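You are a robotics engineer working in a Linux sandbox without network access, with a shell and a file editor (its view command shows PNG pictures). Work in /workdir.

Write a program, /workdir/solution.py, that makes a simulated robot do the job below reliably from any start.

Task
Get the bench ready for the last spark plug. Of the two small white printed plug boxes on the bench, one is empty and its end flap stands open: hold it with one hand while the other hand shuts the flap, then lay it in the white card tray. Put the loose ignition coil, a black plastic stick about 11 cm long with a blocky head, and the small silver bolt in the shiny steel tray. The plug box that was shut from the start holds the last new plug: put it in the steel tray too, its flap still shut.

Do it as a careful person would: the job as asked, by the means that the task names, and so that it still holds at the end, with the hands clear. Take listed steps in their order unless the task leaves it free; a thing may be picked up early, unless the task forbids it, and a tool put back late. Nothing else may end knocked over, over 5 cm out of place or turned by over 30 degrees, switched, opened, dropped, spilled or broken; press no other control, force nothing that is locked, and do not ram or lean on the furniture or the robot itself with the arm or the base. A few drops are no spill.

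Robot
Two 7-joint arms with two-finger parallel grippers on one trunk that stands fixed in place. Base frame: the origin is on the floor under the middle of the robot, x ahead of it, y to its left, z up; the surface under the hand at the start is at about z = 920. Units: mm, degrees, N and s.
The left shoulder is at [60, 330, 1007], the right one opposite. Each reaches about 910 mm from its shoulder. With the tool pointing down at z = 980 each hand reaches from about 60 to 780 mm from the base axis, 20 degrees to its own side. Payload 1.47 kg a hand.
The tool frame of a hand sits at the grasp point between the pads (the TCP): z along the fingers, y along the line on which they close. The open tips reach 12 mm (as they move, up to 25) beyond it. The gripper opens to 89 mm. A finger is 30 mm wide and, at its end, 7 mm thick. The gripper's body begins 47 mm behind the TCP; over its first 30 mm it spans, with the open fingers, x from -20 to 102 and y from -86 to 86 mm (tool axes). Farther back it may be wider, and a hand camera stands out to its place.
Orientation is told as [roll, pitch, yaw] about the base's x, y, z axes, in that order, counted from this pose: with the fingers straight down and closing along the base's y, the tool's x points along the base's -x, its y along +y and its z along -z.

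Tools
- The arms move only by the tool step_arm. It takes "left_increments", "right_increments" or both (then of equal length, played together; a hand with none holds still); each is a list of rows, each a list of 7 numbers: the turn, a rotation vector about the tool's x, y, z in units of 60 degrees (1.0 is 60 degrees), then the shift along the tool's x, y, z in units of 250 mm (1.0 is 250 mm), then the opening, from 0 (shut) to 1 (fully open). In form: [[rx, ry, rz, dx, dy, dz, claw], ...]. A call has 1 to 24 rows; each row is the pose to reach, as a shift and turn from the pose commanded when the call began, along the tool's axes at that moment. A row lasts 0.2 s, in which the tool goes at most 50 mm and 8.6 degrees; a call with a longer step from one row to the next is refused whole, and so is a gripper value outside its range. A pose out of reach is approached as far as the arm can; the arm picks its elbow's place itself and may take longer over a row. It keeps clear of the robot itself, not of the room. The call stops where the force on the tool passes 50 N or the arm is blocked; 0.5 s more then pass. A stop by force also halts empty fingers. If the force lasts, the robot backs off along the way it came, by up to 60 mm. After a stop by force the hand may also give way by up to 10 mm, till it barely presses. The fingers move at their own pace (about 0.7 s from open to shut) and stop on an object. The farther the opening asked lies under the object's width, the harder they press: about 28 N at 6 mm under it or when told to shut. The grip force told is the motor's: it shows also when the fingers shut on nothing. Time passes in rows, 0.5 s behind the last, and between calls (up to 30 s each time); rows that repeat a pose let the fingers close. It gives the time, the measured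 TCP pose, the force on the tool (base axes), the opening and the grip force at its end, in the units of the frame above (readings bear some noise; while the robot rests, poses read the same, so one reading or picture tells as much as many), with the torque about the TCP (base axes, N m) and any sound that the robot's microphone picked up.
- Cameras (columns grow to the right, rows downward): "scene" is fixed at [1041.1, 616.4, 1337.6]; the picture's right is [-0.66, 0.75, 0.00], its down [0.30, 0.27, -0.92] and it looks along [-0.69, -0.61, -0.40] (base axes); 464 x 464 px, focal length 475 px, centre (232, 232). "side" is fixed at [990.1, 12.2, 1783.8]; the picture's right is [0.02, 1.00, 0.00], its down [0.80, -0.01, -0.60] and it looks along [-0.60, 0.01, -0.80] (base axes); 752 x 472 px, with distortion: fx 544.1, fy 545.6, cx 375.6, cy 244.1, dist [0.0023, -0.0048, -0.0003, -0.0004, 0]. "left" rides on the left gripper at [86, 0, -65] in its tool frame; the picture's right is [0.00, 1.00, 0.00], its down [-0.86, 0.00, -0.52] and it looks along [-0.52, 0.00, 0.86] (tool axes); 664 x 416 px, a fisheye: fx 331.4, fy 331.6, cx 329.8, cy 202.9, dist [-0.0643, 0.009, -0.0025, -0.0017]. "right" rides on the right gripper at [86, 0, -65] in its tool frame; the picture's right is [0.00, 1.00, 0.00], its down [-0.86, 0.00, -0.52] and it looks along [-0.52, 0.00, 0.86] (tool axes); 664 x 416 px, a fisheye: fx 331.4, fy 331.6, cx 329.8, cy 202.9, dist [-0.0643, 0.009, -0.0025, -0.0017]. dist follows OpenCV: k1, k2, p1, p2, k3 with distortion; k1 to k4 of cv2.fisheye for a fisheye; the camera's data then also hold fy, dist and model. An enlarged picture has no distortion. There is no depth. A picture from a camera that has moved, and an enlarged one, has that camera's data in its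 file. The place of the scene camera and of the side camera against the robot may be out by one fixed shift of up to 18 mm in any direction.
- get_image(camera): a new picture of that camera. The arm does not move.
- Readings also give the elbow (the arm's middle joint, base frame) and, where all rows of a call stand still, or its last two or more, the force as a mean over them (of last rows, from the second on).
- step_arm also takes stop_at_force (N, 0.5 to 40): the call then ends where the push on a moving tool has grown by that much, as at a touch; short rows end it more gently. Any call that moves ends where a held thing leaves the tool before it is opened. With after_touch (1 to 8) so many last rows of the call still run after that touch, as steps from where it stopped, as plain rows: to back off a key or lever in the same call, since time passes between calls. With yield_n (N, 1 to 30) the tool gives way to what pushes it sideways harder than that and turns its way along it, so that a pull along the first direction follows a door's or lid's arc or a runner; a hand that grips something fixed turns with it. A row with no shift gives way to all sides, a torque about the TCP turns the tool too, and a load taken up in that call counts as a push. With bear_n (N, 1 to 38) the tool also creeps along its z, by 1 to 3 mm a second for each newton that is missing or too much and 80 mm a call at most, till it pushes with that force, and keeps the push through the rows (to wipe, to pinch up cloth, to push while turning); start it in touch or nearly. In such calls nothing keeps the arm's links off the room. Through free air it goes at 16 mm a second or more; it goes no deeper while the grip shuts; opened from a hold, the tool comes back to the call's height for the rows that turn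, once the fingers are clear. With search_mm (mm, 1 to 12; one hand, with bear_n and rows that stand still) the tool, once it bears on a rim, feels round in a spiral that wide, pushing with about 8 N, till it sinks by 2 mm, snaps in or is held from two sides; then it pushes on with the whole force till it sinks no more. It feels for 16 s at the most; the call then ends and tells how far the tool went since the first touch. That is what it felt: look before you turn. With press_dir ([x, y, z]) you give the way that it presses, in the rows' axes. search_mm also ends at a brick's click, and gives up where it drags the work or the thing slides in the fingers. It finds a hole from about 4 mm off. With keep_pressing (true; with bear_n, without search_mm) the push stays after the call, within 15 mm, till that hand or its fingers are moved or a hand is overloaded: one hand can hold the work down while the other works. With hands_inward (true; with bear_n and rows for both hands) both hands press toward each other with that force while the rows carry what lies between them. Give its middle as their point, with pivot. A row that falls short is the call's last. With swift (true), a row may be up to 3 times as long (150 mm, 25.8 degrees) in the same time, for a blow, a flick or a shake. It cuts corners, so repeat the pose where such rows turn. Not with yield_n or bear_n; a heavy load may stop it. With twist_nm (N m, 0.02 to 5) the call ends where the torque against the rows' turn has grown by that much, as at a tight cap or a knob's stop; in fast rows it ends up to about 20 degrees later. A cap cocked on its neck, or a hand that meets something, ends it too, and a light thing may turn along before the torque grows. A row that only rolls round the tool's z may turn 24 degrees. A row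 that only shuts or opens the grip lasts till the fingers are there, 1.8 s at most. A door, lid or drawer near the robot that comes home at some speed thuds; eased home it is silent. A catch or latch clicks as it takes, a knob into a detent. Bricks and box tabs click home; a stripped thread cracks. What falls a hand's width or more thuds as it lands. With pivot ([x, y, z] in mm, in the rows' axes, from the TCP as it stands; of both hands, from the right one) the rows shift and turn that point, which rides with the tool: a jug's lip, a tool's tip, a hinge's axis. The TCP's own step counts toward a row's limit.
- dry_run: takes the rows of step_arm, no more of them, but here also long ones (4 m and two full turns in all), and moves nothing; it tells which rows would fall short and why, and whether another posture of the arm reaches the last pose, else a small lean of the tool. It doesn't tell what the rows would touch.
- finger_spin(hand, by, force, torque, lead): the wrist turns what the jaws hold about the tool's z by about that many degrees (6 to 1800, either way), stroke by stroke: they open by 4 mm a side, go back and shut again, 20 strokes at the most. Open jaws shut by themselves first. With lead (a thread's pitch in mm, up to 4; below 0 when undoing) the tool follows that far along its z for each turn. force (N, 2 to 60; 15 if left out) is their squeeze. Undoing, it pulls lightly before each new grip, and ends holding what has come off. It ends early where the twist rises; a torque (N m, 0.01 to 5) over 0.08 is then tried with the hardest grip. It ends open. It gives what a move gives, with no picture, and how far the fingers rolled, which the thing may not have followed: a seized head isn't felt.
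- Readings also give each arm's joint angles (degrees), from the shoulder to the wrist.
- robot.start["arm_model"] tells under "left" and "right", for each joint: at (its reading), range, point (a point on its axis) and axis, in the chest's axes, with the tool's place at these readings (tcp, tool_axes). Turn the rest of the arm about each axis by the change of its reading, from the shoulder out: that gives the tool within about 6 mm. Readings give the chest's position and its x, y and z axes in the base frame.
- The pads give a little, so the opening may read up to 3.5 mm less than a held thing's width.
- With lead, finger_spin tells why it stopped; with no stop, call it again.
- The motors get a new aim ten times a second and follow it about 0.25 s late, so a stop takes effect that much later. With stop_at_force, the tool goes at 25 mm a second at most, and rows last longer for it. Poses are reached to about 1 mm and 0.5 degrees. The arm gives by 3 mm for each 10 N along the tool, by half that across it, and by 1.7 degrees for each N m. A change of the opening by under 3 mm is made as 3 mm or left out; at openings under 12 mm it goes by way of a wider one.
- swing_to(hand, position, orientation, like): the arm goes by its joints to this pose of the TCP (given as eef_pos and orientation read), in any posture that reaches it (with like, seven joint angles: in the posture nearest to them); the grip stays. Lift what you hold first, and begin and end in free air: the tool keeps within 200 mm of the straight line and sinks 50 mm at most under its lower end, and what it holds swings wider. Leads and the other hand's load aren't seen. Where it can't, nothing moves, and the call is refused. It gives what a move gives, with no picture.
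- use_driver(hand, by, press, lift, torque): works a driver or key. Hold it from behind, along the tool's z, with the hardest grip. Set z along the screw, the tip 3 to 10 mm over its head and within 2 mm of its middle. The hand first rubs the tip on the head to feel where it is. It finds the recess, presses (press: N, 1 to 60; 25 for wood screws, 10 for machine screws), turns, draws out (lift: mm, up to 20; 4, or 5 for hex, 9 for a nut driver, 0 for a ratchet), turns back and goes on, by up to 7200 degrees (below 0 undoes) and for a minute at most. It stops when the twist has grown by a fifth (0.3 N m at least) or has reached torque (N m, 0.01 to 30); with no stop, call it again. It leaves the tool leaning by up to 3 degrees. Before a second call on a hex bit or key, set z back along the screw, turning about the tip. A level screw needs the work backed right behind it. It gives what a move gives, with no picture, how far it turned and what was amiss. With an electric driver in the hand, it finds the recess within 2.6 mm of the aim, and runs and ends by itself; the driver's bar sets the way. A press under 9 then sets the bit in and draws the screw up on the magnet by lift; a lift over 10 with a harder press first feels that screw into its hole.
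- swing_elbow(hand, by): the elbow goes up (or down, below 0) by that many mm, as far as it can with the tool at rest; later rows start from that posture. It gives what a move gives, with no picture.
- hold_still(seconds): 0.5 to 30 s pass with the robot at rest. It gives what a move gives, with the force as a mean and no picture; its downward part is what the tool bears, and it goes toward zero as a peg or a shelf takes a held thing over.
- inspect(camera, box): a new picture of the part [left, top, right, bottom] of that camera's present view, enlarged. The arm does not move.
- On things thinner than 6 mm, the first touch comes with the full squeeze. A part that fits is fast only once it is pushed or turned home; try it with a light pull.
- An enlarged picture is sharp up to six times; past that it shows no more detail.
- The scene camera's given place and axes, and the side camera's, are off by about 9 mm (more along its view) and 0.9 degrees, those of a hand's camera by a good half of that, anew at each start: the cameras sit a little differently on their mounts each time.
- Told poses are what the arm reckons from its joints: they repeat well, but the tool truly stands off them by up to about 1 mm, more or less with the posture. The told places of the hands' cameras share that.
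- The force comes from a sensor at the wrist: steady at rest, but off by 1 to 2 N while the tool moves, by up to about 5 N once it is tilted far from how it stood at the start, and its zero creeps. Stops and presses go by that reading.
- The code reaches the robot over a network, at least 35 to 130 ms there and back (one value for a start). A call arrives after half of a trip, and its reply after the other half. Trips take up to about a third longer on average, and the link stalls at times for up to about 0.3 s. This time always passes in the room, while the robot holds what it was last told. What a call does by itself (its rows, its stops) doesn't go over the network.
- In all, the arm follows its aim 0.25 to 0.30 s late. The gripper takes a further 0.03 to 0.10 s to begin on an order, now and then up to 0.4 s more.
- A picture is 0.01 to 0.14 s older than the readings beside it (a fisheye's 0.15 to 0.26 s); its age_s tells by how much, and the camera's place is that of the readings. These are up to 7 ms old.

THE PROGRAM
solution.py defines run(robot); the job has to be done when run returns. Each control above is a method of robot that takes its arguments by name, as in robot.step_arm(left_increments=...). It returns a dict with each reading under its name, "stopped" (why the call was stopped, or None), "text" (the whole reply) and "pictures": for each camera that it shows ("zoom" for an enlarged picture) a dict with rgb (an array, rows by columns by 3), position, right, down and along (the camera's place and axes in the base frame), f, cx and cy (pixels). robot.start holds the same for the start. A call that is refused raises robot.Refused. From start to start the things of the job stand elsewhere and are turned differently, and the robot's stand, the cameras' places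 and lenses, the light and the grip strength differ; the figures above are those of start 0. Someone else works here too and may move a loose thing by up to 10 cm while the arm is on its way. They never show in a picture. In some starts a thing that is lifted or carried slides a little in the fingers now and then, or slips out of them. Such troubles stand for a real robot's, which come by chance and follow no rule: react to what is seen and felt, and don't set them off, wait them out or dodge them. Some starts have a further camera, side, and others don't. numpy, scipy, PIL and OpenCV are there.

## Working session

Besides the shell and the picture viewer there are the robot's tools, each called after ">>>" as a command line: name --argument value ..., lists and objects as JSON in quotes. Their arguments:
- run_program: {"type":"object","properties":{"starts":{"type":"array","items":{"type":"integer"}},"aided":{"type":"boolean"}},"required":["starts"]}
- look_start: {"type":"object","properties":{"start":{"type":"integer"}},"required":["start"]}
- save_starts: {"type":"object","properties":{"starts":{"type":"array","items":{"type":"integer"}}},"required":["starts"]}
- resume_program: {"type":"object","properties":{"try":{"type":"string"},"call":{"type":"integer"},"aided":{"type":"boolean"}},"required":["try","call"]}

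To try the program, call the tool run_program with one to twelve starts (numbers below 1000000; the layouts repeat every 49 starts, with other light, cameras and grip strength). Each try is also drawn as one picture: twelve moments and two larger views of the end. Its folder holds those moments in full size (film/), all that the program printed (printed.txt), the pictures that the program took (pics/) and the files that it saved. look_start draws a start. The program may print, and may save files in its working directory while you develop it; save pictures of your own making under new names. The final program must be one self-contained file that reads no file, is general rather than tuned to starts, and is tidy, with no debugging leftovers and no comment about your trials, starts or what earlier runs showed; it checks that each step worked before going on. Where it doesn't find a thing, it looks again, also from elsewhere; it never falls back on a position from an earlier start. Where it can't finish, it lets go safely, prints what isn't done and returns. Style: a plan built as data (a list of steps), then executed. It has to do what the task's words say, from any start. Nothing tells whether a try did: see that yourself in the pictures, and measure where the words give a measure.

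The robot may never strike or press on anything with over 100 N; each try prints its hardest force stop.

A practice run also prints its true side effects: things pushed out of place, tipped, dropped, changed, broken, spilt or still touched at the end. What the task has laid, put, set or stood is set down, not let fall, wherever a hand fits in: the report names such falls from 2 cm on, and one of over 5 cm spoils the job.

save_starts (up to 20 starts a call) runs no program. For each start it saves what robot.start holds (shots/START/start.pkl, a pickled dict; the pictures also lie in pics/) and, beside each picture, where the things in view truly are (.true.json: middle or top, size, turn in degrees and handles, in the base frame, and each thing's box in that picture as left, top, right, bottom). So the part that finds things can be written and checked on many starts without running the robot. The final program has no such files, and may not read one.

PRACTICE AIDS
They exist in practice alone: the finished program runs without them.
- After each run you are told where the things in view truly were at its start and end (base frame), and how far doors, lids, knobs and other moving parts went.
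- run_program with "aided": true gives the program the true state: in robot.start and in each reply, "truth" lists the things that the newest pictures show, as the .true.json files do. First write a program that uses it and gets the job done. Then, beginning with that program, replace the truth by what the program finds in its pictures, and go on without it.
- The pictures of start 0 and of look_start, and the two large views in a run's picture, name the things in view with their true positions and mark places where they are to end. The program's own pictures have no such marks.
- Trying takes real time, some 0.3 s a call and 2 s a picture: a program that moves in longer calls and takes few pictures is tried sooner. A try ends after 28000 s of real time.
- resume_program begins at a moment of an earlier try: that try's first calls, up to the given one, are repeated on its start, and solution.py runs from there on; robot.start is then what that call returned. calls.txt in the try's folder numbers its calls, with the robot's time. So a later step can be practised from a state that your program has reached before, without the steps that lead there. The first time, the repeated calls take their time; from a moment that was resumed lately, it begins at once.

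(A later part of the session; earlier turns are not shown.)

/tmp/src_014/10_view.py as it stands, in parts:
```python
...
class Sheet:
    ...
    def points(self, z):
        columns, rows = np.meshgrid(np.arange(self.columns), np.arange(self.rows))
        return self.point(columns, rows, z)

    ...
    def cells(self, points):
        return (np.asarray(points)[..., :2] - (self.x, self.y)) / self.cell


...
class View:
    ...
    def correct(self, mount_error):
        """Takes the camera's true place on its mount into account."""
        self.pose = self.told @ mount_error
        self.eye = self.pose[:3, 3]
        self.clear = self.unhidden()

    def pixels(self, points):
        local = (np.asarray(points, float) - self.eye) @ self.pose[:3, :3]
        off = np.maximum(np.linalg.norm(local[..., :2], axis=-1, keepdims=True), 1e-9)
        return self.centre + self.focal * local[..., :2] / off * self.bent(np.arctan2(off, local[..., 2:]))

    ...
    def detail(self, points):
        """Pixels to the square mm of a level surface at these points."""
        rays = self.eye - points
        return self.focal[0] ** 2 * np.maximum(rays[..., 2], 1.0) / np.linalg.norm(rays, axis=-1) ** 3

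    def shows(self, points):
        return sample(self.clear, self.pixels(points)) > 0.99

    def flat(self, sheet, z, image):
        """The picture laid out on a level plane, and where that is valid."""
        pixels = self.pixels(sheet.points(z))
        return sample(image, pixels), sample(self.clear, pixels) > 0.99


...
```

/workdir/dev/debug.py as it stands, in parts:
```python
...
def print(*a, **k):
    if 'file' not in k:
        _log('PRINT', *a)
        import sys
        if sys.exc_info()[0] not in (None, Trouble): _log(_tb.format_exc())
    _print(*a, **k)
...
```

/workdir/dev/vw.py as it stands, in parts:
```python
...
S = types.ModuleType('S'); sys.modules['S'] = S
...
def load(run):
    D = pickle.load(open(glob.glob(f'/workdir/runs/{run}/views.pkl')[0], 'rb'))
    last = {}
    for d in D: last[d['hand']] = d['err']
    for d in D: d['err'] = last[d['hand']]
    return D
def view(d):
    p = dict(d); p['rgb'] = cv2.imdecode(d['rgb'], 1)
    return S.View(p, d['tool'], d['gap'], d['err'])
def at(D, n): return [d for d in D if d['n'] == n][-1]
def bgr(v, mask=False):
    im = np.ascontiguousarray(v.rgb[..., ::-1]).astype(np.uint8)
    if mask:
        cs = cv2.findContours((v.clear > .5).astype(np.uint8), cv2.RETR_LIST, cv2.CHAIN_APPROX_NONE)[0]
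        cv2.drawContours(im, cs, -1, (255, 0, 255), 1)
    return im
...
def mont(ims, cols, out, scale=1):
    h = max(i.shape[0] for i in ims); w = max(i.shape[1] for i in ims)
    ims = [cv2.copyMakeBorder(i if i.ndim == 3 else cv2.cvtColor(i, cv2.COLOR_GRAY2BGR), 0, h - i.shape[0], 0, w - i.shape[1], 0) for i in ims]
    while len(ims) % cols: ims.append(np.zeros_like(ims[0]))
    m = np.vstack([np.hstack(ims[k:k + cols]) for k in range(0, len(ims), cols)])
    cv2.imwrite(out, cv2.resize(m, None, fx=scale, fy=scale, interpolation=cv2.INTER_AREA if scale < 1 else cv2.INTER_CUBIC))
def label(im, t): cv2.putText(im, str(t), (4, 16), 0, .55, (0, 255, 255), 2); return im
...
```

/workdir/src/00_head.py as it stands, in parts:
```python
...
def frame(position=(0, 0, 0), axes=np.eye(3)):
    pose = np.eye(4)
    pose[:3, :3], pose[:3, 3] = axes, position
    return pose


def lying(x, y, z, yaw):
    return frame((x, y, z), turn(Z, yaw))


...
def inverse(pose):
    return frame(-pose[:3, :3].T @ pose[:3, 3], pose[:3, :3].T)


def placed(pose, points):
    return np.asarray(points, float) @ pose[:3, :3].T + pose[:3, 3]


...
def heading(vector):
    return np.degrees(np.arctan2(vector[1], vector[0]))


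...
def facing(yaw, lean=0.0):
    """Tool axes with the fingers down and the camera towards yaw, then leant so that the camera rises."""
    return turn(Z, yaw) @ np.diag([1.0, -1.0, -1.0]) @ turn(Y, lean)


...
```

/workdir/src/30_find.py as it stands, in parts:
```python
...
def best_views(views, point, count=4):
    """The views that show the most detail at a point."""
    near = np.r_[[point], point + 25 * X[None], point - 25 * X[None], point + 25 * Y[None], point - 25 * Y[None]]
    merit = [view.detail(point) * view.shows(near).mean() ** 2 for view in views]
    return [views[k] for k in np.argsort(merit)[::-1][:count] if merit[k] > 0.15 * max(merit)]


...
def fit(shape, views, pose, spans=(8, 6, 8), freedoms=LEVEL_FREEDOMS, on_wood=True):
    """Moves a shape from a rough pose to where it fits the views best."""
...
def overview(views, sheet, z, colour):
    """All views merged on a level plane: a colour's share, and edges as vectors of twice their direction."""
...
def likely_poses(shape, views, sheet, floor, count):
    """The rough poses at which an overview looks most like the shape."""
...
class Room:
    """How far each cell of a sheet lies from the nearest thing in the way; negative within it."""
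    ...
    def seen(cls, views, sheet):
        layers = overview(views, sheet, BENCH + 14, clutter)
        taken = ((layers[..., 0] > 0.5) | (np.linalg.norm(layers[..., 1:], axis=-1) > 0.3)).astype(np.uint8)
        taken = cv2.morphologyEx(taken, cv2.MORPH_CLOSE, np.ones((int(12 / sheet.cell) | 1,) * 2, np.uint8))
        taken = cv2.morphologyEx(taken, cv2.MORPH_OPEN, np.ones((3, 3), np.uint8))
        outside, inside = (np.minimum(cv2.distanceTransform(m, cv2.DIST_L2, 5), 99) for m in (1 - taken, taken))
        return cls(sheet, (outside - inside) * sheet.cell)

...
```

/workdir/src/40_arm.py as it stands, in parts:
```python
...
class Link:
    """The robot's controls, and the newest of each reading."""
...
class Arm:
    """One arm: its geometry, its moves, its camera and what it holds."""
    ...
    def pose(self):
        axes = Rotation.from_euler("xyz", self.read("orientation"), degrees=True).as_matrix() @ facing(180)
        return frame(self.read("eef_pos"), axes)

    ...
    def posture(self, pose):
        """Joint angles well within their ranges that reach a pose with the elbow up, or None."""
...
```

```bash
cd /workdir && cat dev/held.py | head -30; python3 dev/held.py 016 2>&1 | cut -c1-200 | head -70
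```

```text
import sys; sys.path.insert(0,'dev')
from vw import *
TN = {'empty box': 'number 1 plug box', 'full box': 'number 3 plug box', 'coil': 'ignition coil', 'bolt': 'coil bolt'}
for run in sys.argv[1:]:
    D=load(run)
    for d in D:
        if d['load']:
            t=d['truth'].get(TN[d['load']]); p=d['tool']@d['held']
            c=p[:3,3]
            print(run,d['n'],d['load'],'est',c.round(0),'pitch %.0f'%np.degrees(np.arcsin(p[2,0])),'true',t['centre'],'tilt',t['tilt'],t['foot_top_z'],'in tool',S.placed(S.inverse(d['tool']),t['centre']).round(0),'est',d['held'][:3,3].round(0), 'lean %.0f'%np.degrees(np.arcsin(d['tool'][2,0])))
Traceback (most recent call last):
  File "/workdir/dev/held.py", line 5, in <module>
    D=load(run)
  File "/workdir/dev/vw.py", line 9, in load
    D = pickle.load(open(glob.glob(f'/workdir/runs/{run}/views.pkl')[0], 'rb'))
                         ~~~~~~~~~~~~~~~~~~~~~~~~~~~~~~~~~~~~~~~~~~~^^^
IndexError: list index out of range
```

```bash
cd /workdir && cat > /tmp/t4.py <<'E'
import sys; sys.path.insert(0,'/workdir/dev')
from vw import *
D=load('016_start107')
print([d['n'] for d in D])
sv=[d for d in D if 0<d['n']<=26]
vs=[view(d) for d in sv]
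true=S.lying(355.8,103.6,924.5,34)
near=S.best_views(vs,true[:3,3]); ims=[]
g=S.fit(S.BOLT,near,true); print(g.merit,g.edges,g.inner,g.around,g.pose[:2,3])
print([(p[:2,3].round(),round(S.heading(p[:3,0]))) for p in S.likely_poses(S.BOLT,vs,S.WORK_AREA,920,40)])
for v in near:
    u=v.pixels(true[:3,3]).astype(int); im=cv2.copyMakeBorder(bgr(v),40,40,40,40,0)
    ims.append(cv2.resize(im[u[1]:u[1]+80,u[0]:u[0]+80],None,fx=4,fy=4,interpolation=cv2.INTER_CUBIC)); print(v.detail(true[:3,3]))
D=load('016_start113')
for d in D:
    if 100<d['n']<125:
        v=view(d); p=np.array([872.2,646.3,924.5])
        if v.shows(p[None])[0]:
            u=v.pixels(p).astype(int); im=cv2.copyMakeBorder(bgr(v),80,80,80,80,0)
            ims.append(label(cv2.resize(im[u[1]:u[1]+160,u[0]:u[0]+160],None,fx=2,fy=2,interpolation=cv2.INTER_CUBIC),d['n']))
mont(ims,4,'/tmp/m.png')
E
python3 /tmp/t4.py
```

```text
[0, 0, 4, 7, 10, 13, 17, 20, 23, 26, 29, 32, 42, 48, 52, 59, 64, 67, 74, 81, 84, 87, 90, 93, 96, 99, 102, 105, 109, 112, 115, 118, 122, 125, 128, 131, 134, 137, 140, 143, 147, 150, 153, 156, 160, 163, 166, 169, 173, 176, 179, 182, 186, 189, 192, 196, 199, 202, 206, 209, 212, 215, 219, 222, 225, 228, 232, 235, 238, 241, 245, 248, 251, 254, 258, 261, 268, 275, 279, 282, 289, 296, 300, 304]
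0.4720599143226129 0.5692872520372122 0.8055453245708014 0.0 [355.85 103.85]
[(array([ 662., -648.]), -90), (array([782., 524.]), -90), (array([780., 548.]), -90), (array([870., 646.]), -90), (array([868., 598.]), -90), (array([ 524., -648.]), -90), (array([ 654., -444.]), 180), (array([782., 504.]), -90), (array([870., 624.]), 90), (array([ 664., -456.]), -90), (array([786., 462.]), -90), (array([ 540., -446.]), 180), (array([ 590., -446.]), 180), (array([818., -80.]), 180), (array([ 610., -446.]), 180), (array([874., -46.]), -90), (array([ 664., -604.]), -90), (array([ 630., -444.]), 180), (array([ 570., -446.]), 180), (array([860., -48.]), 90), (array([ 664., -628.]), -90), (array([784., 482.]), -90), (array([ 666., -566.]), -90), (array([870., -76.]), 180), (array([ 666., -502.]), -90), (array([ 524., -612.]), -90), (array([ 666., -538.]), -90), (array([ 666., -476.]), -90), (array([818., -66.]), 180), (array([902., -74.]), 180), (array([ 780., -354.]), -90), (array([844., -78.]), 180), (array([888., -58.]), -15), (array([ 524., -592.]), -90), (array([ 526., -488.]), -90), (array([ 526., -456.]), -105), (array([356., 104.]), 30), (array([848., -62.]), -165), (array([ 524., -554.]), -90), (array([ 526., -518.]), -90)]
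0.668391466352897
0.590364863918566
0.3392486297828332
0.3176662472064097
```

View /tmp/m.png

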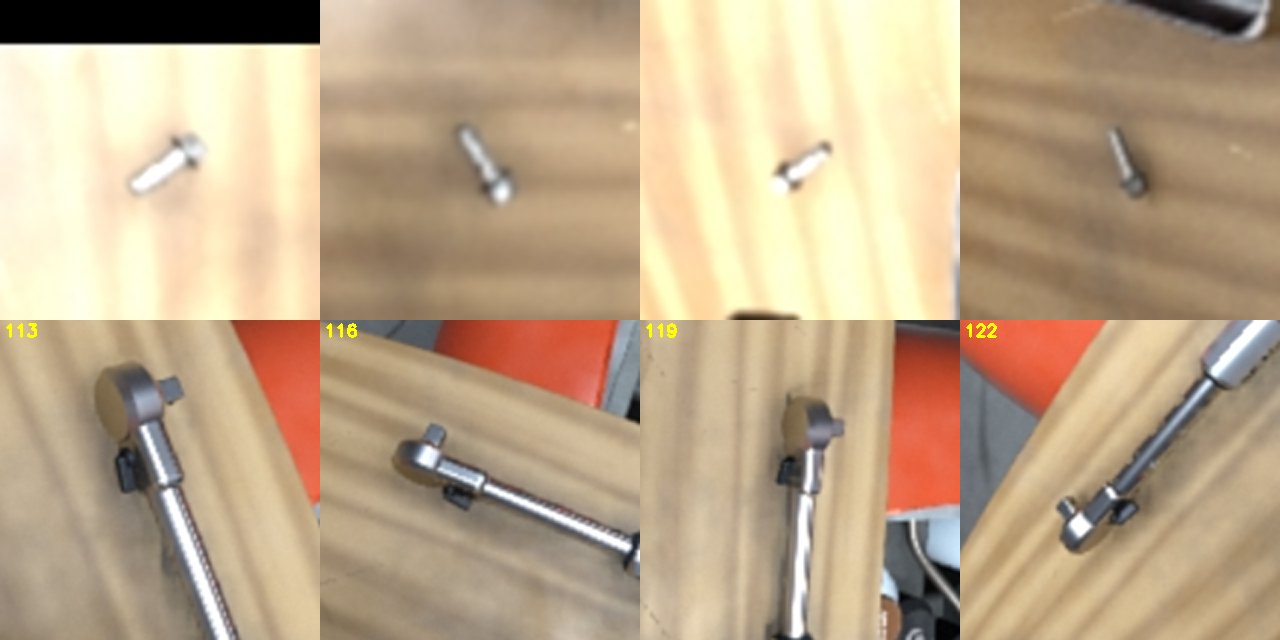

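```bash
cd /workdir && cat > dev/held.py <<'E'
import sys,os; sys.path.insert(0,'dev')
from vw import *
TN = {'empty box': 'number 1 plug box', 'full box': 'number 3 plug box', 'coil': 'ignition coil', 'bolt': 'coil bolt'}
for run in sorted(r for a in sys.argv[1:] for r in os.listdir('runs') if r.startswith(a)):
    D=load(run); out=[]
    for d in D:
        if d['load']:
            t=d['truth'].get(TN[d['load']]); p=d['tool']@d['held']
            e=S.placed(S.inverse(p),t['centre'])
            out.append(f"{d['n']} {d['load'][:5]} {e.round(0).astype(int).tolist()} t{t['tilt']:.0f}")
    print(run[4:],' | '.join(out))
E
python3 dev/held.py 016; dev/L 016_start113 45 150 a | cut -c1-200 | sed 's/ q \[[^]]*\]//' | grep -v 'swing\|grasp' | sed -n 1,75p
```

```text
start102 51 empty [0, 0, 1] t0 | 74 coil [1, -10, -3] t89 | 94 bolt [1, -1, 0] t82 | 114 full  [0, 0, -1] t1
start103 53 empty [1, 0, 0] t0 | 76 coil [2, -10, -3] t88 | 96 bolt [2, 0, 0] t81 | 118 full  [0, 0, 1] t0 | 143 full  [2, 0, 0] t0
start104 52 empty [0, -1, 0] t1 | 74 coil [0, -10, -1] t89 | 94 bolt [1, 1, 1] t81 | 114 full  [0, 0, 0] t0
start105 51 empty [2, -1, 0] t1 | 73 coil [0, -10, 0] t89 | 93 bolt [1, 0, 0] t81 | 113 full  [1, 0, 0] t1
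start107 52 empty [1, 0, 0] t0 | 74 coil [1, -10, -1] t89 | 268 bolt [2, -1, 1] t81 | 289 full  [-1, 1, -1] t0
start108 51 empty [2, 0, -1] t1 | 73 coil [0, -10, -3] t90 | 93 bolt [1, -1, 1] t81 | 113 full  [0, 0, -2] t2 | 136 full  [0, 0, 0] t0
start109 51 empty [0, 0, 0] t0 | 74 coil [1, -9, -3] t88 | 94 bolt [1, 0, 0] t81 | 138 full  [-1, 0, -1] t1
start111 59 empty [0, 0, 0] t0 | 81 coil [-5, -10, -1] t89 | 101 bolt [2, 0, 1] t81 | 122 full  [-1, 0, -3] t0 | 156 full  [0, 0, 0] t0
start112 53 empty [2, 1, 1] t0 | 76 coil [0, -10, -2] t91 | 96 bolt [1, -1, 0] t81 | 118 full  [1, 2, 0] t1
start113 66 empty [-1, 0, 0] t0 | 103 coil [-2, -9, -2] t93 | 161 bolt [2, 1, 0] t82 | 183 full  [0, 0, 1] t0
start114 53 empty [1, 0, -1] t1 | 76 coil [0, -11, -1] t88 | 96 bolt [2, -1, 0] t82 | 117 full  [0, 0, 0] t0 | 143 full  [0, 1, 0] t0
start115 51 empty [1, 0, -2] t2 | 81 coil [1, -10, -1] t89 | 106 bolt [0, 0, 0] t80 | 127 full  [0, 0, 0] t1
[ 45 100.4]    step_ l 10 [470.7, 32.1, 1017.2] gap 0.0 22.9 F [0, -0.6, 0.2] STOP row 10 (left hand): the force on the tool changed by as muc click
[ 46 103.9]    step_ l 14 [509.2, 44.2, 1089.6] gap 0.0 22.7 F [0.1, -0.2, -0.1]  
[ 49 108.2] mouth 0.00 [(130, [470, 10, 1015]), (-0, [471, 7, 1014])]
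[ 49 108.2] ===== lay the empty box in the card tray
[ 50 110.4]    step_ r 19 [459.7, -127.6, 994.7] gap 19.6 0.1 F [0.1, 0, 0] STOP row 8 (right hand): the held thing left the tool; the comma 
[ 50 110.4] PRINT Trying to lay the empty box in the card tray: the empty box is not between the fingers.
[ 50 110.4] ===== lay the empty box in the card tray
[ 51 111.7]    step_ r 3 [468.3, -137.3, 1070.5] gap 19.6 0.0 F [-0.1, -0.1, 0.1]  
[ 52 113.2]    step_ r 1 [468.2, -137, 1070.2] gap 88.8 0.0 F [-0.1, -0.1, -0.1]  
[ 54 114.3] spot empty box M0.87* e0.69 m0.93 in0.90 ar0.00 seen1.00 (450,-90.1,932.5 h121) true [450, -90, 932] y121.0 t0 [[0.87, 0.1, 0.01]]  0.5s
[ 56 116.6] spot empty box M0.87* e0.69 m0.93 in0.90 ar0.00 seen1.00 (450,-90.1,932.5 h121) true [450, -90, 932] y121.0 t0 [[0.87, 0.1, 0]]  0.5s
[ 57 118.8]    step_ r 3 [464.6, -114.3, 988.5] gap 41.2 0.1 F [0.1, -0.1, 0.3]  
[ 59 120] spot empty box M0.95* e0.80 m0.96 in0.81 ar0.00 seen1.00 (449.5,-90,932.5 h121) true [450, -90, 932] y121.0 t0 [[0.95, 0.21, 0.03]]  0.5s
[ 60 123.5]    step_ r 11 [463.9, -114.4, 945.7] gap 41.2 0.1 F [-0.1, 0.2, 0.2]  
[ 61 124.9]    step_ r 3 [464.1, -113.1, 946.9] gap 26.4 0.1 F [0.1, -0.2, 0.1]  
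[ 62 126]    step_ r 1 [464.1, -113.1, 946.9] gap 24.4 10.8 F [0.1, -0.3, 0.2]  
[ 63 127.5]    step_ r 4 [463.4, -113.9, 992.2] gap 24.4 10.8 F [0, 0.3, -0.3]  
[ 64 130.9]    step_ r 13 [443.6, -222.1, 991.6] gap 24.4 11.1 F [-0.2, 0.2, -0.1]  
[ 66 132] held empty box nominal 0.45 (418.3,-233.7,977.2 h-155) fit 0.51 M0.13  e0.44 m0.28 in0.28 ar0.03 seen0.29 (416.5,-234.6,970.0 h-155 pitch-5 roll0)  true [419, -233, 977] y-155.0 t0
[ 66 132] spot card tray M0.46* e0.62 m0.00 in0.77 ar0.18 seen0.58 (415.4,-235.6,920.0 h25) true [417, -234, 935] y-155.0 t0 [[0.45, 0.1]]  0.3s
[ 66 132] set_down empty box tool (440.7,-223.8,950.4 h25) thing (415.4,-235.6,936.0 h-155)
[ 67 133.5]    step_ r 1 [441.2, -224.1, 992.5] gap 24.4 11.1 F [0, -0.1, -0.1]  
[ 68 137.8]    step_ r 20 [440.5, -223, 951.2] gap 24.4 10.5 F [-0.2, -0.1, 0.7] STOP row 18 (right hand): the force on the tool changed by as mu 
[ 69 139.3]    step_ r 3 [440.5, -223, 951.3] gap 30.8 0.1 F [0, 0, 0.1]  
[ 70 141]    step_ r 5 [440.4, -223.9, 991.8] gap 30.8 0.0 F [-0.1, 0.1, -0.3]  
[ 71 142.4]    step_ r 3 [440.5, -224.6, 1070.8] gap 30.8 0.1 F [-0.4, 0, 0.2]  
[ 72 143.7]    step_ r 1 [440.3, -224.6, 1069.8] gap 88.8 0.0 F [0.1, -0.1, 0.1]  
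[ 74 144.8] spot card tray M0.64* e0.65 m0.00 in0.98 ar0.00 seen1.00 (415.5,-235.3,920.0 h25) true [417, -234, 935] y-155.0 t0 [[0.62, -0.03]] ['empty box'] 0.3s
[ 74 144.8] spot empty box M0.77* e0.63 m0.96 in0.81 ar0.03 seen1.00 (415.3,-234.5,936.0 h-155) true [416, -234, 936] y-155.0 t0 [[-0.41]]  0.4s
[ 74 144.8] ===== put the coil in the steel tray
[ 76 150.2]    step_ l 1 [329.9, 499.9, 1220] gap 88.8 0.1 F [0.2, -0.1, 0]  
[ 79 153.6] spot coil M0.76* e0.72 m0.24 in0.96 ar0.00 seen1.00 (747.8,287.8,932.0 h99) true [757, 289, 932] y-82.0 t89 [[0.76, -0.14]]  0.6s
[ 80 156.3]    step_ l 2 [739.4, 289.7, 992.5] gap 37.2 0.0 F [0.1, -0.5, 0]  
[ 82 157.5] spot coil M0.80* e0.71 m0.42 in0.97 ar0.00 seen1.00 (747.4,287,932.0 h98) true [757, 289, 932] y-82.0 t89 [[0.8, -0.14]]  0.5s
[ 83 161.1]    step_ l 11 [744.5, 289.3, 948.6] gap 37.2 0.1 F [0, -0.2, -0.3]  
[ 84 162.9]    step_ l 3 [744.8, 289.6, 950.4] gap 23.2 0.0 F [-0.2, -0.5, 0]  
[ 85 164.5]    step_ l 1 [744.7, 289.4, 950.6] gap 21.1 16.8 F [0.1, -0.5, 0.7]  
[ 86 166]    step_ l 4 [738.1, 288.9, 995.8] gap 11.5 0.1 F [0.3, -0.2, -0.2] STOP row 4 (left hand): the held thing left the tool; the comman 
[ 86 166] PRINT Trying to put the coil in the steel tray: the coil is not between the fingers.
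[ 86 166] ===== put the coil in the steel tray
[ 87 167.3]    step_ l 3 [726.2, 287.7, 1070] gap 13.9 0.2 F [0.1, -0.1, -0.4]  
[ 88 169]    step_ l 1 [726.7, 288.5, 1070.2] gap 88.8 0.1 F [0.1, -0.3, 0.1]  
[ 90 170.2] spot coil M0.80* e0.71 m0.43 in0.97 ar0.00 seen1.00 (737.4,292.4,932.0 h102) true [747, 294, 932] y-79.0 t89 [[0.8, -0.17]]  0.5s
[ 93 173.8] spot coil M0.67* e0.78 m0.30 in0.66 ar0.01 seen1.00 (737.5,291.8,932.0 h102) true [747, 294, 932] y-79.0 t89 [[0.67, 0.1, -0.19]]  0.6s
[ 94 176.4]    step_ l 3 [734.7, 305.3, 990.6] gap 36.8 0.1 F [0.1, -0.6, -0.2]  
[ 96 177.5] spot coil M0.80* e0.75 m0.45 in0.89 ar0.02 seen1.00 (737.3,294,932.0 h102) true [747, 294, 932] y-79.0 t89 [[0.8, -0.11]]  0.5s
[ 97 181.1]    step_ l 11 [736.4, 299.4, 948.7] gap 36.8 0.0 F [0, -0.1, 0.6]  
[ 98 182.8]    step_ l 3 [735.5, 299.7, 948.8] gap 22.8 0.1 F [-0.3, -0.3, 0.3]  
[ 99 183.9]    step_ l 1 [735.6, 299.8, 948.9] gap 21.1 20.5 F [-0.3, -0.3, 0.3]  
[100 185.4]    step_ l 4 [733.1, 307.9, 994.2] gap 21.1 19.6 F [0.1, -0.2, -1.8]  
[101 188.6]    step_ l 11 [464.8, 131.9, 993.2] gap 21.1 19.7 F [0, -0.6, -1.6]  
[103 189.8] held coil nominal 0.42 (463.2,126.5,976.5 h69) fit 0.66 M0.53  e0.68 m-0.10 in0.77 ar0.02 seen0.43 (462.3,124.4,985.9 h69 pitch6 roll-0)  true [471, 121, 975] y73.0 t93
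[103 189.8] spot steel tray M0.72* e0.77 m0.00 in0.98 ar0.21 seen0.57 (484.9,121.9,920.0 h69) true [485, 123, 932] y69.0 t0 [[]]  0.3s
[103 189.8] set_down coil tool (461.7,124.4,952.7 h-111 pitch10 roll0) thing (459.5,118.8,935.5 h69)
[104 194.8]    step_ l 20 [461.2, 124.2, 953.3] gap 21.1 19.7 F [0, -0.1, -1.8] STOP row 18 (left hand): the force on the tool changed by as muc 
[105 196.3]    step_ l 3 [461.7, 124.4, 954.1] gap 26.8 0.1 F [0, -0.1, 0.1]  
[106 198]    step_ l 5 [463.8, 131, 994.3] gap 26.8 0.1 F [-0.3, -0.2, 0.1]  
[107 199.3]    step_ l 3 [467.7, 143.7, 1069.7] gap 26.8 0.0 F [-0.1, -0.4, 0]  
[108 200.6]    step_ l 1 [467.9, 143.7, 1070.2] gap 88.8 0.1 F [0, -0.3, 0.3]  
[110 201.8] spot steel tray M0.70* e0.73 m0.00 in1.00 ar0.16 seen1.00 (484.8,122.5,920.0 h69) true [485, 123, 932] y69.0 t0 [[0.7]] ['coil'] 0.2s
[110 201.8] spot coil M0.36  e0.67 m-0.52 in0.65 ar0.01 seen1.00 (458.8,119.1,935.5 h69) true [468, 113, 936] y-112.0 t89 [[]]  0.4s
[110 201.8] ===== put the bolt in the steel tray
[113 208.3] spot bolt NOT SEEN true [355, 103, 925] y-90.0 t81 [[-0.04]]  0.4s
[116 212.1] spot bolt NOT SEEN true [355, 103, 925] y-90.0 t81 [[-0.08]]  0.5s
[119 216.1] spot bolt NOT SEEN true [355, 103, 925] y-90.0 t81 [[-0.23]]  0.4s
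[122 221.6] spot bolt NOT SEEN true [355, 103, 925] y-90.0 t81 [[-0.23]]  0.4s
[122 221.6] spot bolt NOT SEEN true [355, 103, 925] y-90.0 t81 [[-0.13]]  0.5s
[122 221.6] INTRAY bolt NOT SEEN true [355, 103, 925] y-90.0 t81 [] 0.0s
[122 221.6] PRINT Trying to put the bolt in the steel tray: the bolt is no longer where it was.
[122 221.6] ===== put the bolt in the steel tray
[147 256.2] identify bolt M0.62* e0.63 m0.00 in0.97 ar0.00 seen1.00 (354.7,103.3,924.5 h33) true [355, 103, 925] y-90.0 t81 [[0.62, 0.27, 0.23, 0.2, -0.09]] 1.7s
```

```bash
cd /workdir && cat > dev/pack.py <<'E'
import sys,os; sys.path.insert(0,'dev')
from vw import *
for run in sorted(r for a in sys.argv[1:] for r in os.listdir('runs') if r.startswith(a)):
    d=load(run)[-1]; T=d['truth']; t=T['steel parts tray']; P=S.lying(*t['centre'],t['yaw'])
    rel=lambda c:S.placed(S.inverse(P),c)
    c,b,x=(rel(T[n]['centre']) for n in ('ignition coil','coil bolt','number 3 plug box'))
    m=np.r_[np.sign(x[:2]),1]
    k=d['known']; Q=k['steel tray'][0]; e=[S.placed(S.inverse(Q),k[n][0][:3,3])[:2] for n in ('coil','bolt','full box')]; m2=np.sign(e[2])
    print(run,'coil',(c*m).round(),'bolt',(b*m).round(),'box',(x*m).round(),'tilt',T['number 3 plug box']['tilt'],'| believed',[(p*m2).round().tolist() for p in e])
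E
python3 dev/pack.py 016; dev/L 016_start109 100 200 | cut -c1-200 | grep -v spot
```

```text
016_start102 coil [-12. -11.   4.] bolt [-39.  28.  -3.] box [18. 22.  4.] tilt 0 | believed [[-15.0, -27.0], [-39.0, 29.0], [18.0, 21.0]]
016_start103 coil [-12. -12.   4.] bolt [-47.  33.  -3.] box [16. 21.  4.] tilt 0 | believed [[-13.0, -22.0], [-40.0, 27.0], [15.0, 22.0]]
016_start104 coil [-12. -12.   4.] bolt [-46.  31.  -3.] box [15. 21.  4.] tilt 0 | believed [[-13.0, -28.0], [-46.0, 34.0], [16.0, 21.0]]
016_start105 coil [-12. -13.   4.] bolt [-47.  32.  -3.] box [15. 21.  4.] tilt 0 | believed [[-12.0, -23.0], [-41.0, 27.0], [15.0, 22.0]]
016_start107 coil [-11. -12.   4.] bolt [-47.  33.  -3.] box [15. 21.  4.] tilt 0 | believed [[-12.0, -22.0], [-45.0, 35.0], [15.0, 22.0]]
016_start108 coil [ -9. -14.   4.] bolt [-48.  35.  -3.] box [15. 22.  4.] tilt 0 | believed [[-9.0, -23.0], [-48.0, 37.0], [16.0, 23.0]]
016_start109 coil [-11. -11.   4.] bolt [-34.  29.  -3.] box [11. 18.  8.] tilt 9 | believed [[-9.0, -27.0], [-32.0, 23.0], [13.0, 18.0]]
016_start111 coil [-16. -12.   4.] bolt [-49.  31.  -3.] box [15. 20.  4.] tilt 0 | believed [[-15.0, -32.0], [-41.0, 25.0], [15.0, 21.0]]
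016_start112 coil [-10. -13.   4.] bolt [-47.  32.  -3.] box [15. 23.  4.] tilt 0 | believed [[-12.0, -23.0], [-42.0, 33.0], [15.0, 22.0]]
016_start113 coil [-15. -12.   4.] bolt [-46.  34.  -3.] box [15. 21.  4.] tilt 0 | believed [[-15.0, -22.0], [-43.0, 23.0], [15.0, 21.0]]
016_start114 coil [-12. -12.   4.] bolt [-47.  33.  -3.] box [15. 20.  4.] tilt 0 | believed [[-12.0, -22.0], [-47.0, 32.0], [15.0, 21.0]]
016_start115 coil [-11. -12.   4.] bolt [-46.  29.  -3.] box [15. 21.  4.] tilt 0 | believed [[-12.0, -27.0], [-47.0, 29.0], [15.0, 21.0]]
[101 190.1] ===== put the full box in the steel tray
[101 190.1] grasp full box right along 0 flip 0 lean -10 roll 8 skew 0 open 41 crowd 0.0 onward inf 1.2s
[105 198.7] grasp full box right along 0 flip 0 lean -10 roll 8 skew 0 open 41 crowd 0.0 onward inf 1.0s
[112 210.5] ASIDE full box
[112 210.5] set_down full box tool (555,-32.8,951.8 h120 pitch-10 roll0) thing (556.7,-35.7,932.5 h120)
[116 223.4] set_down full box tool (473.3,-9,951.8 h120 pitch-10 roll0) thing (475,-11.9,932.5 h120)
[124 236.1] ===== put the full box in the steel tray
[124 236.1] grasp full box left along 0 flip 180 lean 0 roll 0 skew 0 open 41 crowd 0.0 onward 1.1 0.5s
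[128 243.8] grasp full box left along 0 flip 180 lean 0 roll 0 skew 0 open 41 crowd 0.0 onward 1.1 0.3s
[138 259.5] held full box nominal 1.05 (596,211.7,976.7 h107) fit 1.15 M0.81* e0.91 m0.97 in0.46 ar0.17 seen0.45 (595.9,212,975.1 h107)  true [596, 211, 976] y107.0 t1
[138 259.5] set_down full box tool (594.8,212.1,950.4 h-73) thing (594.8,212.1,936.0 h107)
[145 269.3] ===== look into the trays once more
[152 282.5] ===== take the hands clear
[153 286.1] PRINT The bench is ready.
```

```bash
cd /workdir && dev/L 016_start109 112 117 a | cut -c1-200; cat > /tmp/t5.py <<'E'
import sys; sys.path.insert(0,'/workdir/dev')
from vw import *
ims=[]
for run in ('016_start109','016_start107'):
    D=load(run); vs=[view(d) for d in D if 0<d['n']<=26]
    W=S.WORK_AREA
    L=S.overview(vs,W,934,S.clutter); R=S.Room.seen(vs,W)
    tot=0;wt=1e-9
    for v in vs:
        im,ok=v.flat(W,927,v.rgb); w=(ok*v.detail(W.points(927))**2)[...,None]; tot=tot+im*w; wt=wt+w
    rgb=np.ascontiguousarray((tot/wt)[...,::-1]).astype(np.uint8)
    cs=cv2.findContours((R.distances<0).astype(np.uint8),cv2.RETR_LIST,cv2.CHAIN_APPROX_NONE)[0]; cv2.drawContours(rgb,cs,-1,(0,0,255),1)
    ims+=[rgb[100:560,40:400],np.clip(np.linalg.norm(L[...,1:],axis=-1)*255/0.5,0,255).astype(np.uint8)[100:560,40:400]]
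mont(ims,4,'/tmp/m.png',1.2)
E
python3 /tmp/t5.py
```

```text
[112 210.5]    step_ r 4 [739.7, -164.2, 997.6] q [10, 41, 1, 56, 8, 73, 98] gap 24.1 18.3 F [0.2, -0.2, -1]  
[112 210.5] ASIDE full box
[112 210.5] set_down full box tool (555,-32.8,951.8 h120 pitch-10 roll0) thing (556.7,-35.7,932.5 h120)
[113 216.4]    step_ r 20 [617.7, -74.1, 997.5] q [17, 45, 19, 46, -13, 101, -16] gap 24.1 18.4 F [0.2, -0.1, -0.9]  
[114 219.3]    step_ r 11 [551.4, -25.8, 997.6] q [11, 24, 32, 84, -22, 78, -74] gap 24.1 18.6 F [0.2, -0.2, -0.6]  
[115 222]    step_ r 20 [554.6, -31.2, 970.3] q [10, 24, 31, 88, -23, 74, -74] gap 24.1 17.9 F [0, -0.5, -0.2] STOP row 10 (right hand): the force on the tool changed by as mu 
[116 223.4]    step_ r 3 [550.8, -25.6, 996.9] q [11, 24, 32, 85, -23, 77, -74] gap 24.1 18.1 F [0, -0.4, -0.8]  
[116 223.4] set_down full box tool (473.3,-9,951.8 h120 pitch-10 roll0) thing (475,-11.9,932.5 h120)
[117 225.8]    step_ r 3 [468.4, -2.5, 997.2] q [12, 13, 35, 98, -18, 75, -69] gap 24.1 18.3 F [0.1, -0.2, -0.7]  
```

View /tmp/m.png

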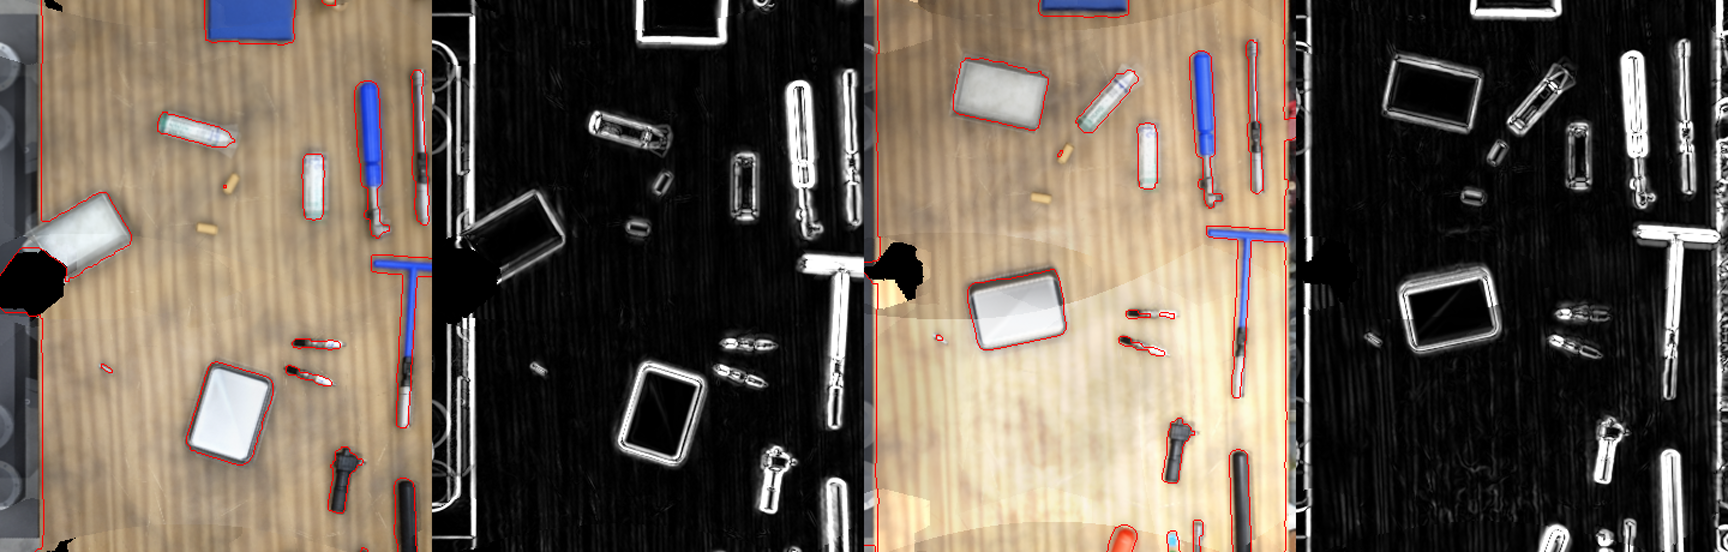

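```bash
cd /workdir && sed -n 1,25p dev/plantest.py | cut -c1-200; cat > /tmp/t6.py <<'E'
import sys; sys.path.insert(0,'/workdir/dev')
from vw import *
D=load('016_start109'); d=at(D,4); base=view(d); mount=S.inverse(d['tool'])@base.told
import pickle
st=pickle.load(open('shots/0/start.pkl','rb'))
class R: start=st
L=S.Link(R); arms=[S.Arm(L,n) for n in S.HANDS]
def cover(SV):
    W=S.WORK_AREA; P=W.points(930); ds=[]
    for arm in arms:
        for place,yaw,lean in SV:
            pose=S.frame((place[0],place[1]*arm.side,1220),S.facing(yaw*arm.side,lean))
            if arm.posture(pose) is None: print('unreach',arm.name,place); continue
            v=S.copy(base); v.tool=pose; v.told=pose@mount; v.correct(np.eye(4)); ds.append(v.detail(P)*v.shows(P))
    ds=np.sort(ds,0); im=cv2.applyColorMap(np.clip((ds[-1]+ds[-2])/2*255,0,255).astype(np.uint8),cv2.COLORMAP_JET)
    a,b=W.cells([240,-520]).astype(int),W.cells([870,500]).astype(int); cv2.rectangle(im,a.tolist(),b.tolist(),(255,255,255),1)
    return im
mont([cover(S.SURVEY),cover([((470, 300), 90, 0), ((400, 220), 0, 28), ((660, 220), 0, 30), ((520, 170), -100, 0)]),
 cover([((540, 300), 90, 0), ((400, 220), 0, 28), ((660, 220), 0, 30), ((520, 170), -100, 0),((370,140),90,0)]),
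 cover([((640, 260), 90, 0), ((380, 150), 90, 0), ((660, 220), 0, 30), ((430, 230), -90, 0),((640,270),-100,0)])],4,'/tmp/m.png')
E
python3 /tmp/t6.py
```

```text
exec(open('/workdir/dev/ev.py').read().split("if __name__")[0])
class FakeRobot:
    Refused=RuntimeError
    def __init__(s,st): s.start=st
def room_truth(job,T,sheet,skip):
    m=np.zeros((sheet.rows,sheet.columns),np.uint8)
    for n,t in T.items():
        if n in NAMES or 'flap' in n or not('size' in t or 'corners' in t): continue
        if 'corners' in t: P=np.array(t['corners'])
        else:
            sz=sorted(t['size'])[::-1]; P=placed(lying(*t['centre'],t['yaw']),[(a*sz[0]/2,b*sz[1]/2,0) for a,b in((1,1),(1,-1),(-1,-1),(-1,1))])
        cv2.fillPoly(m,[sheet.cells(P).astype(np.int32)],1)
    for t in job.bench.things.values():
        if t is not skip: cv2.fillPoly(m,[sheet.cells(placed(t.pose,np.c_[t.shape.outline,t.shape.outline[:,0]*0])).astype(np.int32)],1)
    m[:,:max(0,int((job.bench.things['bolt'].x0-105-sheet.x)/sheet.cell))]=1
    o,i=(np.minimum(cv2.distanceTransform(x,cv2.DIST_L2,5),99) for x in(1-m,m)); return Room(sheet,(o-i)*sheet.cell)
TN={'empty box':'number 1 plug box','full box':'number 3 plug box','coil':'ignition coil','bolt':'coil bolt','card tray':'white card tray','steel tray':'steel parts tray'}
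for s in map(int,sys.argv[1:]):
    st=pickle.load(open(f'/workdir/shots/{s}/start.pkl','rb')); job=Job(FakeRobot(st)); T=start_truth(s)
    for n,t in job.bench.things.items():
        t.shape=t.shapes[-1]; t.pose=tpose(T,TN[n]); t.pose[2,3]=BENCH+t.shape.rest
    job.bench.things['bolt'].x0=job.bench.things['bolt'].pose[0,3]
    out=[f'{s:2d}']; t0=time.time()
    for n,tr in(('empty box','card tray'),('coil','steel tray'),('bolt','steel tray'),('full box','steel tray')):
        t,tray=job.bench.things[n],job.bench.things[tr]; o=n[:5]+':'
unreach right (640, 260)
unreach right (640, 270)
unreach left (640, 260)
unreach left (640, 270)
```

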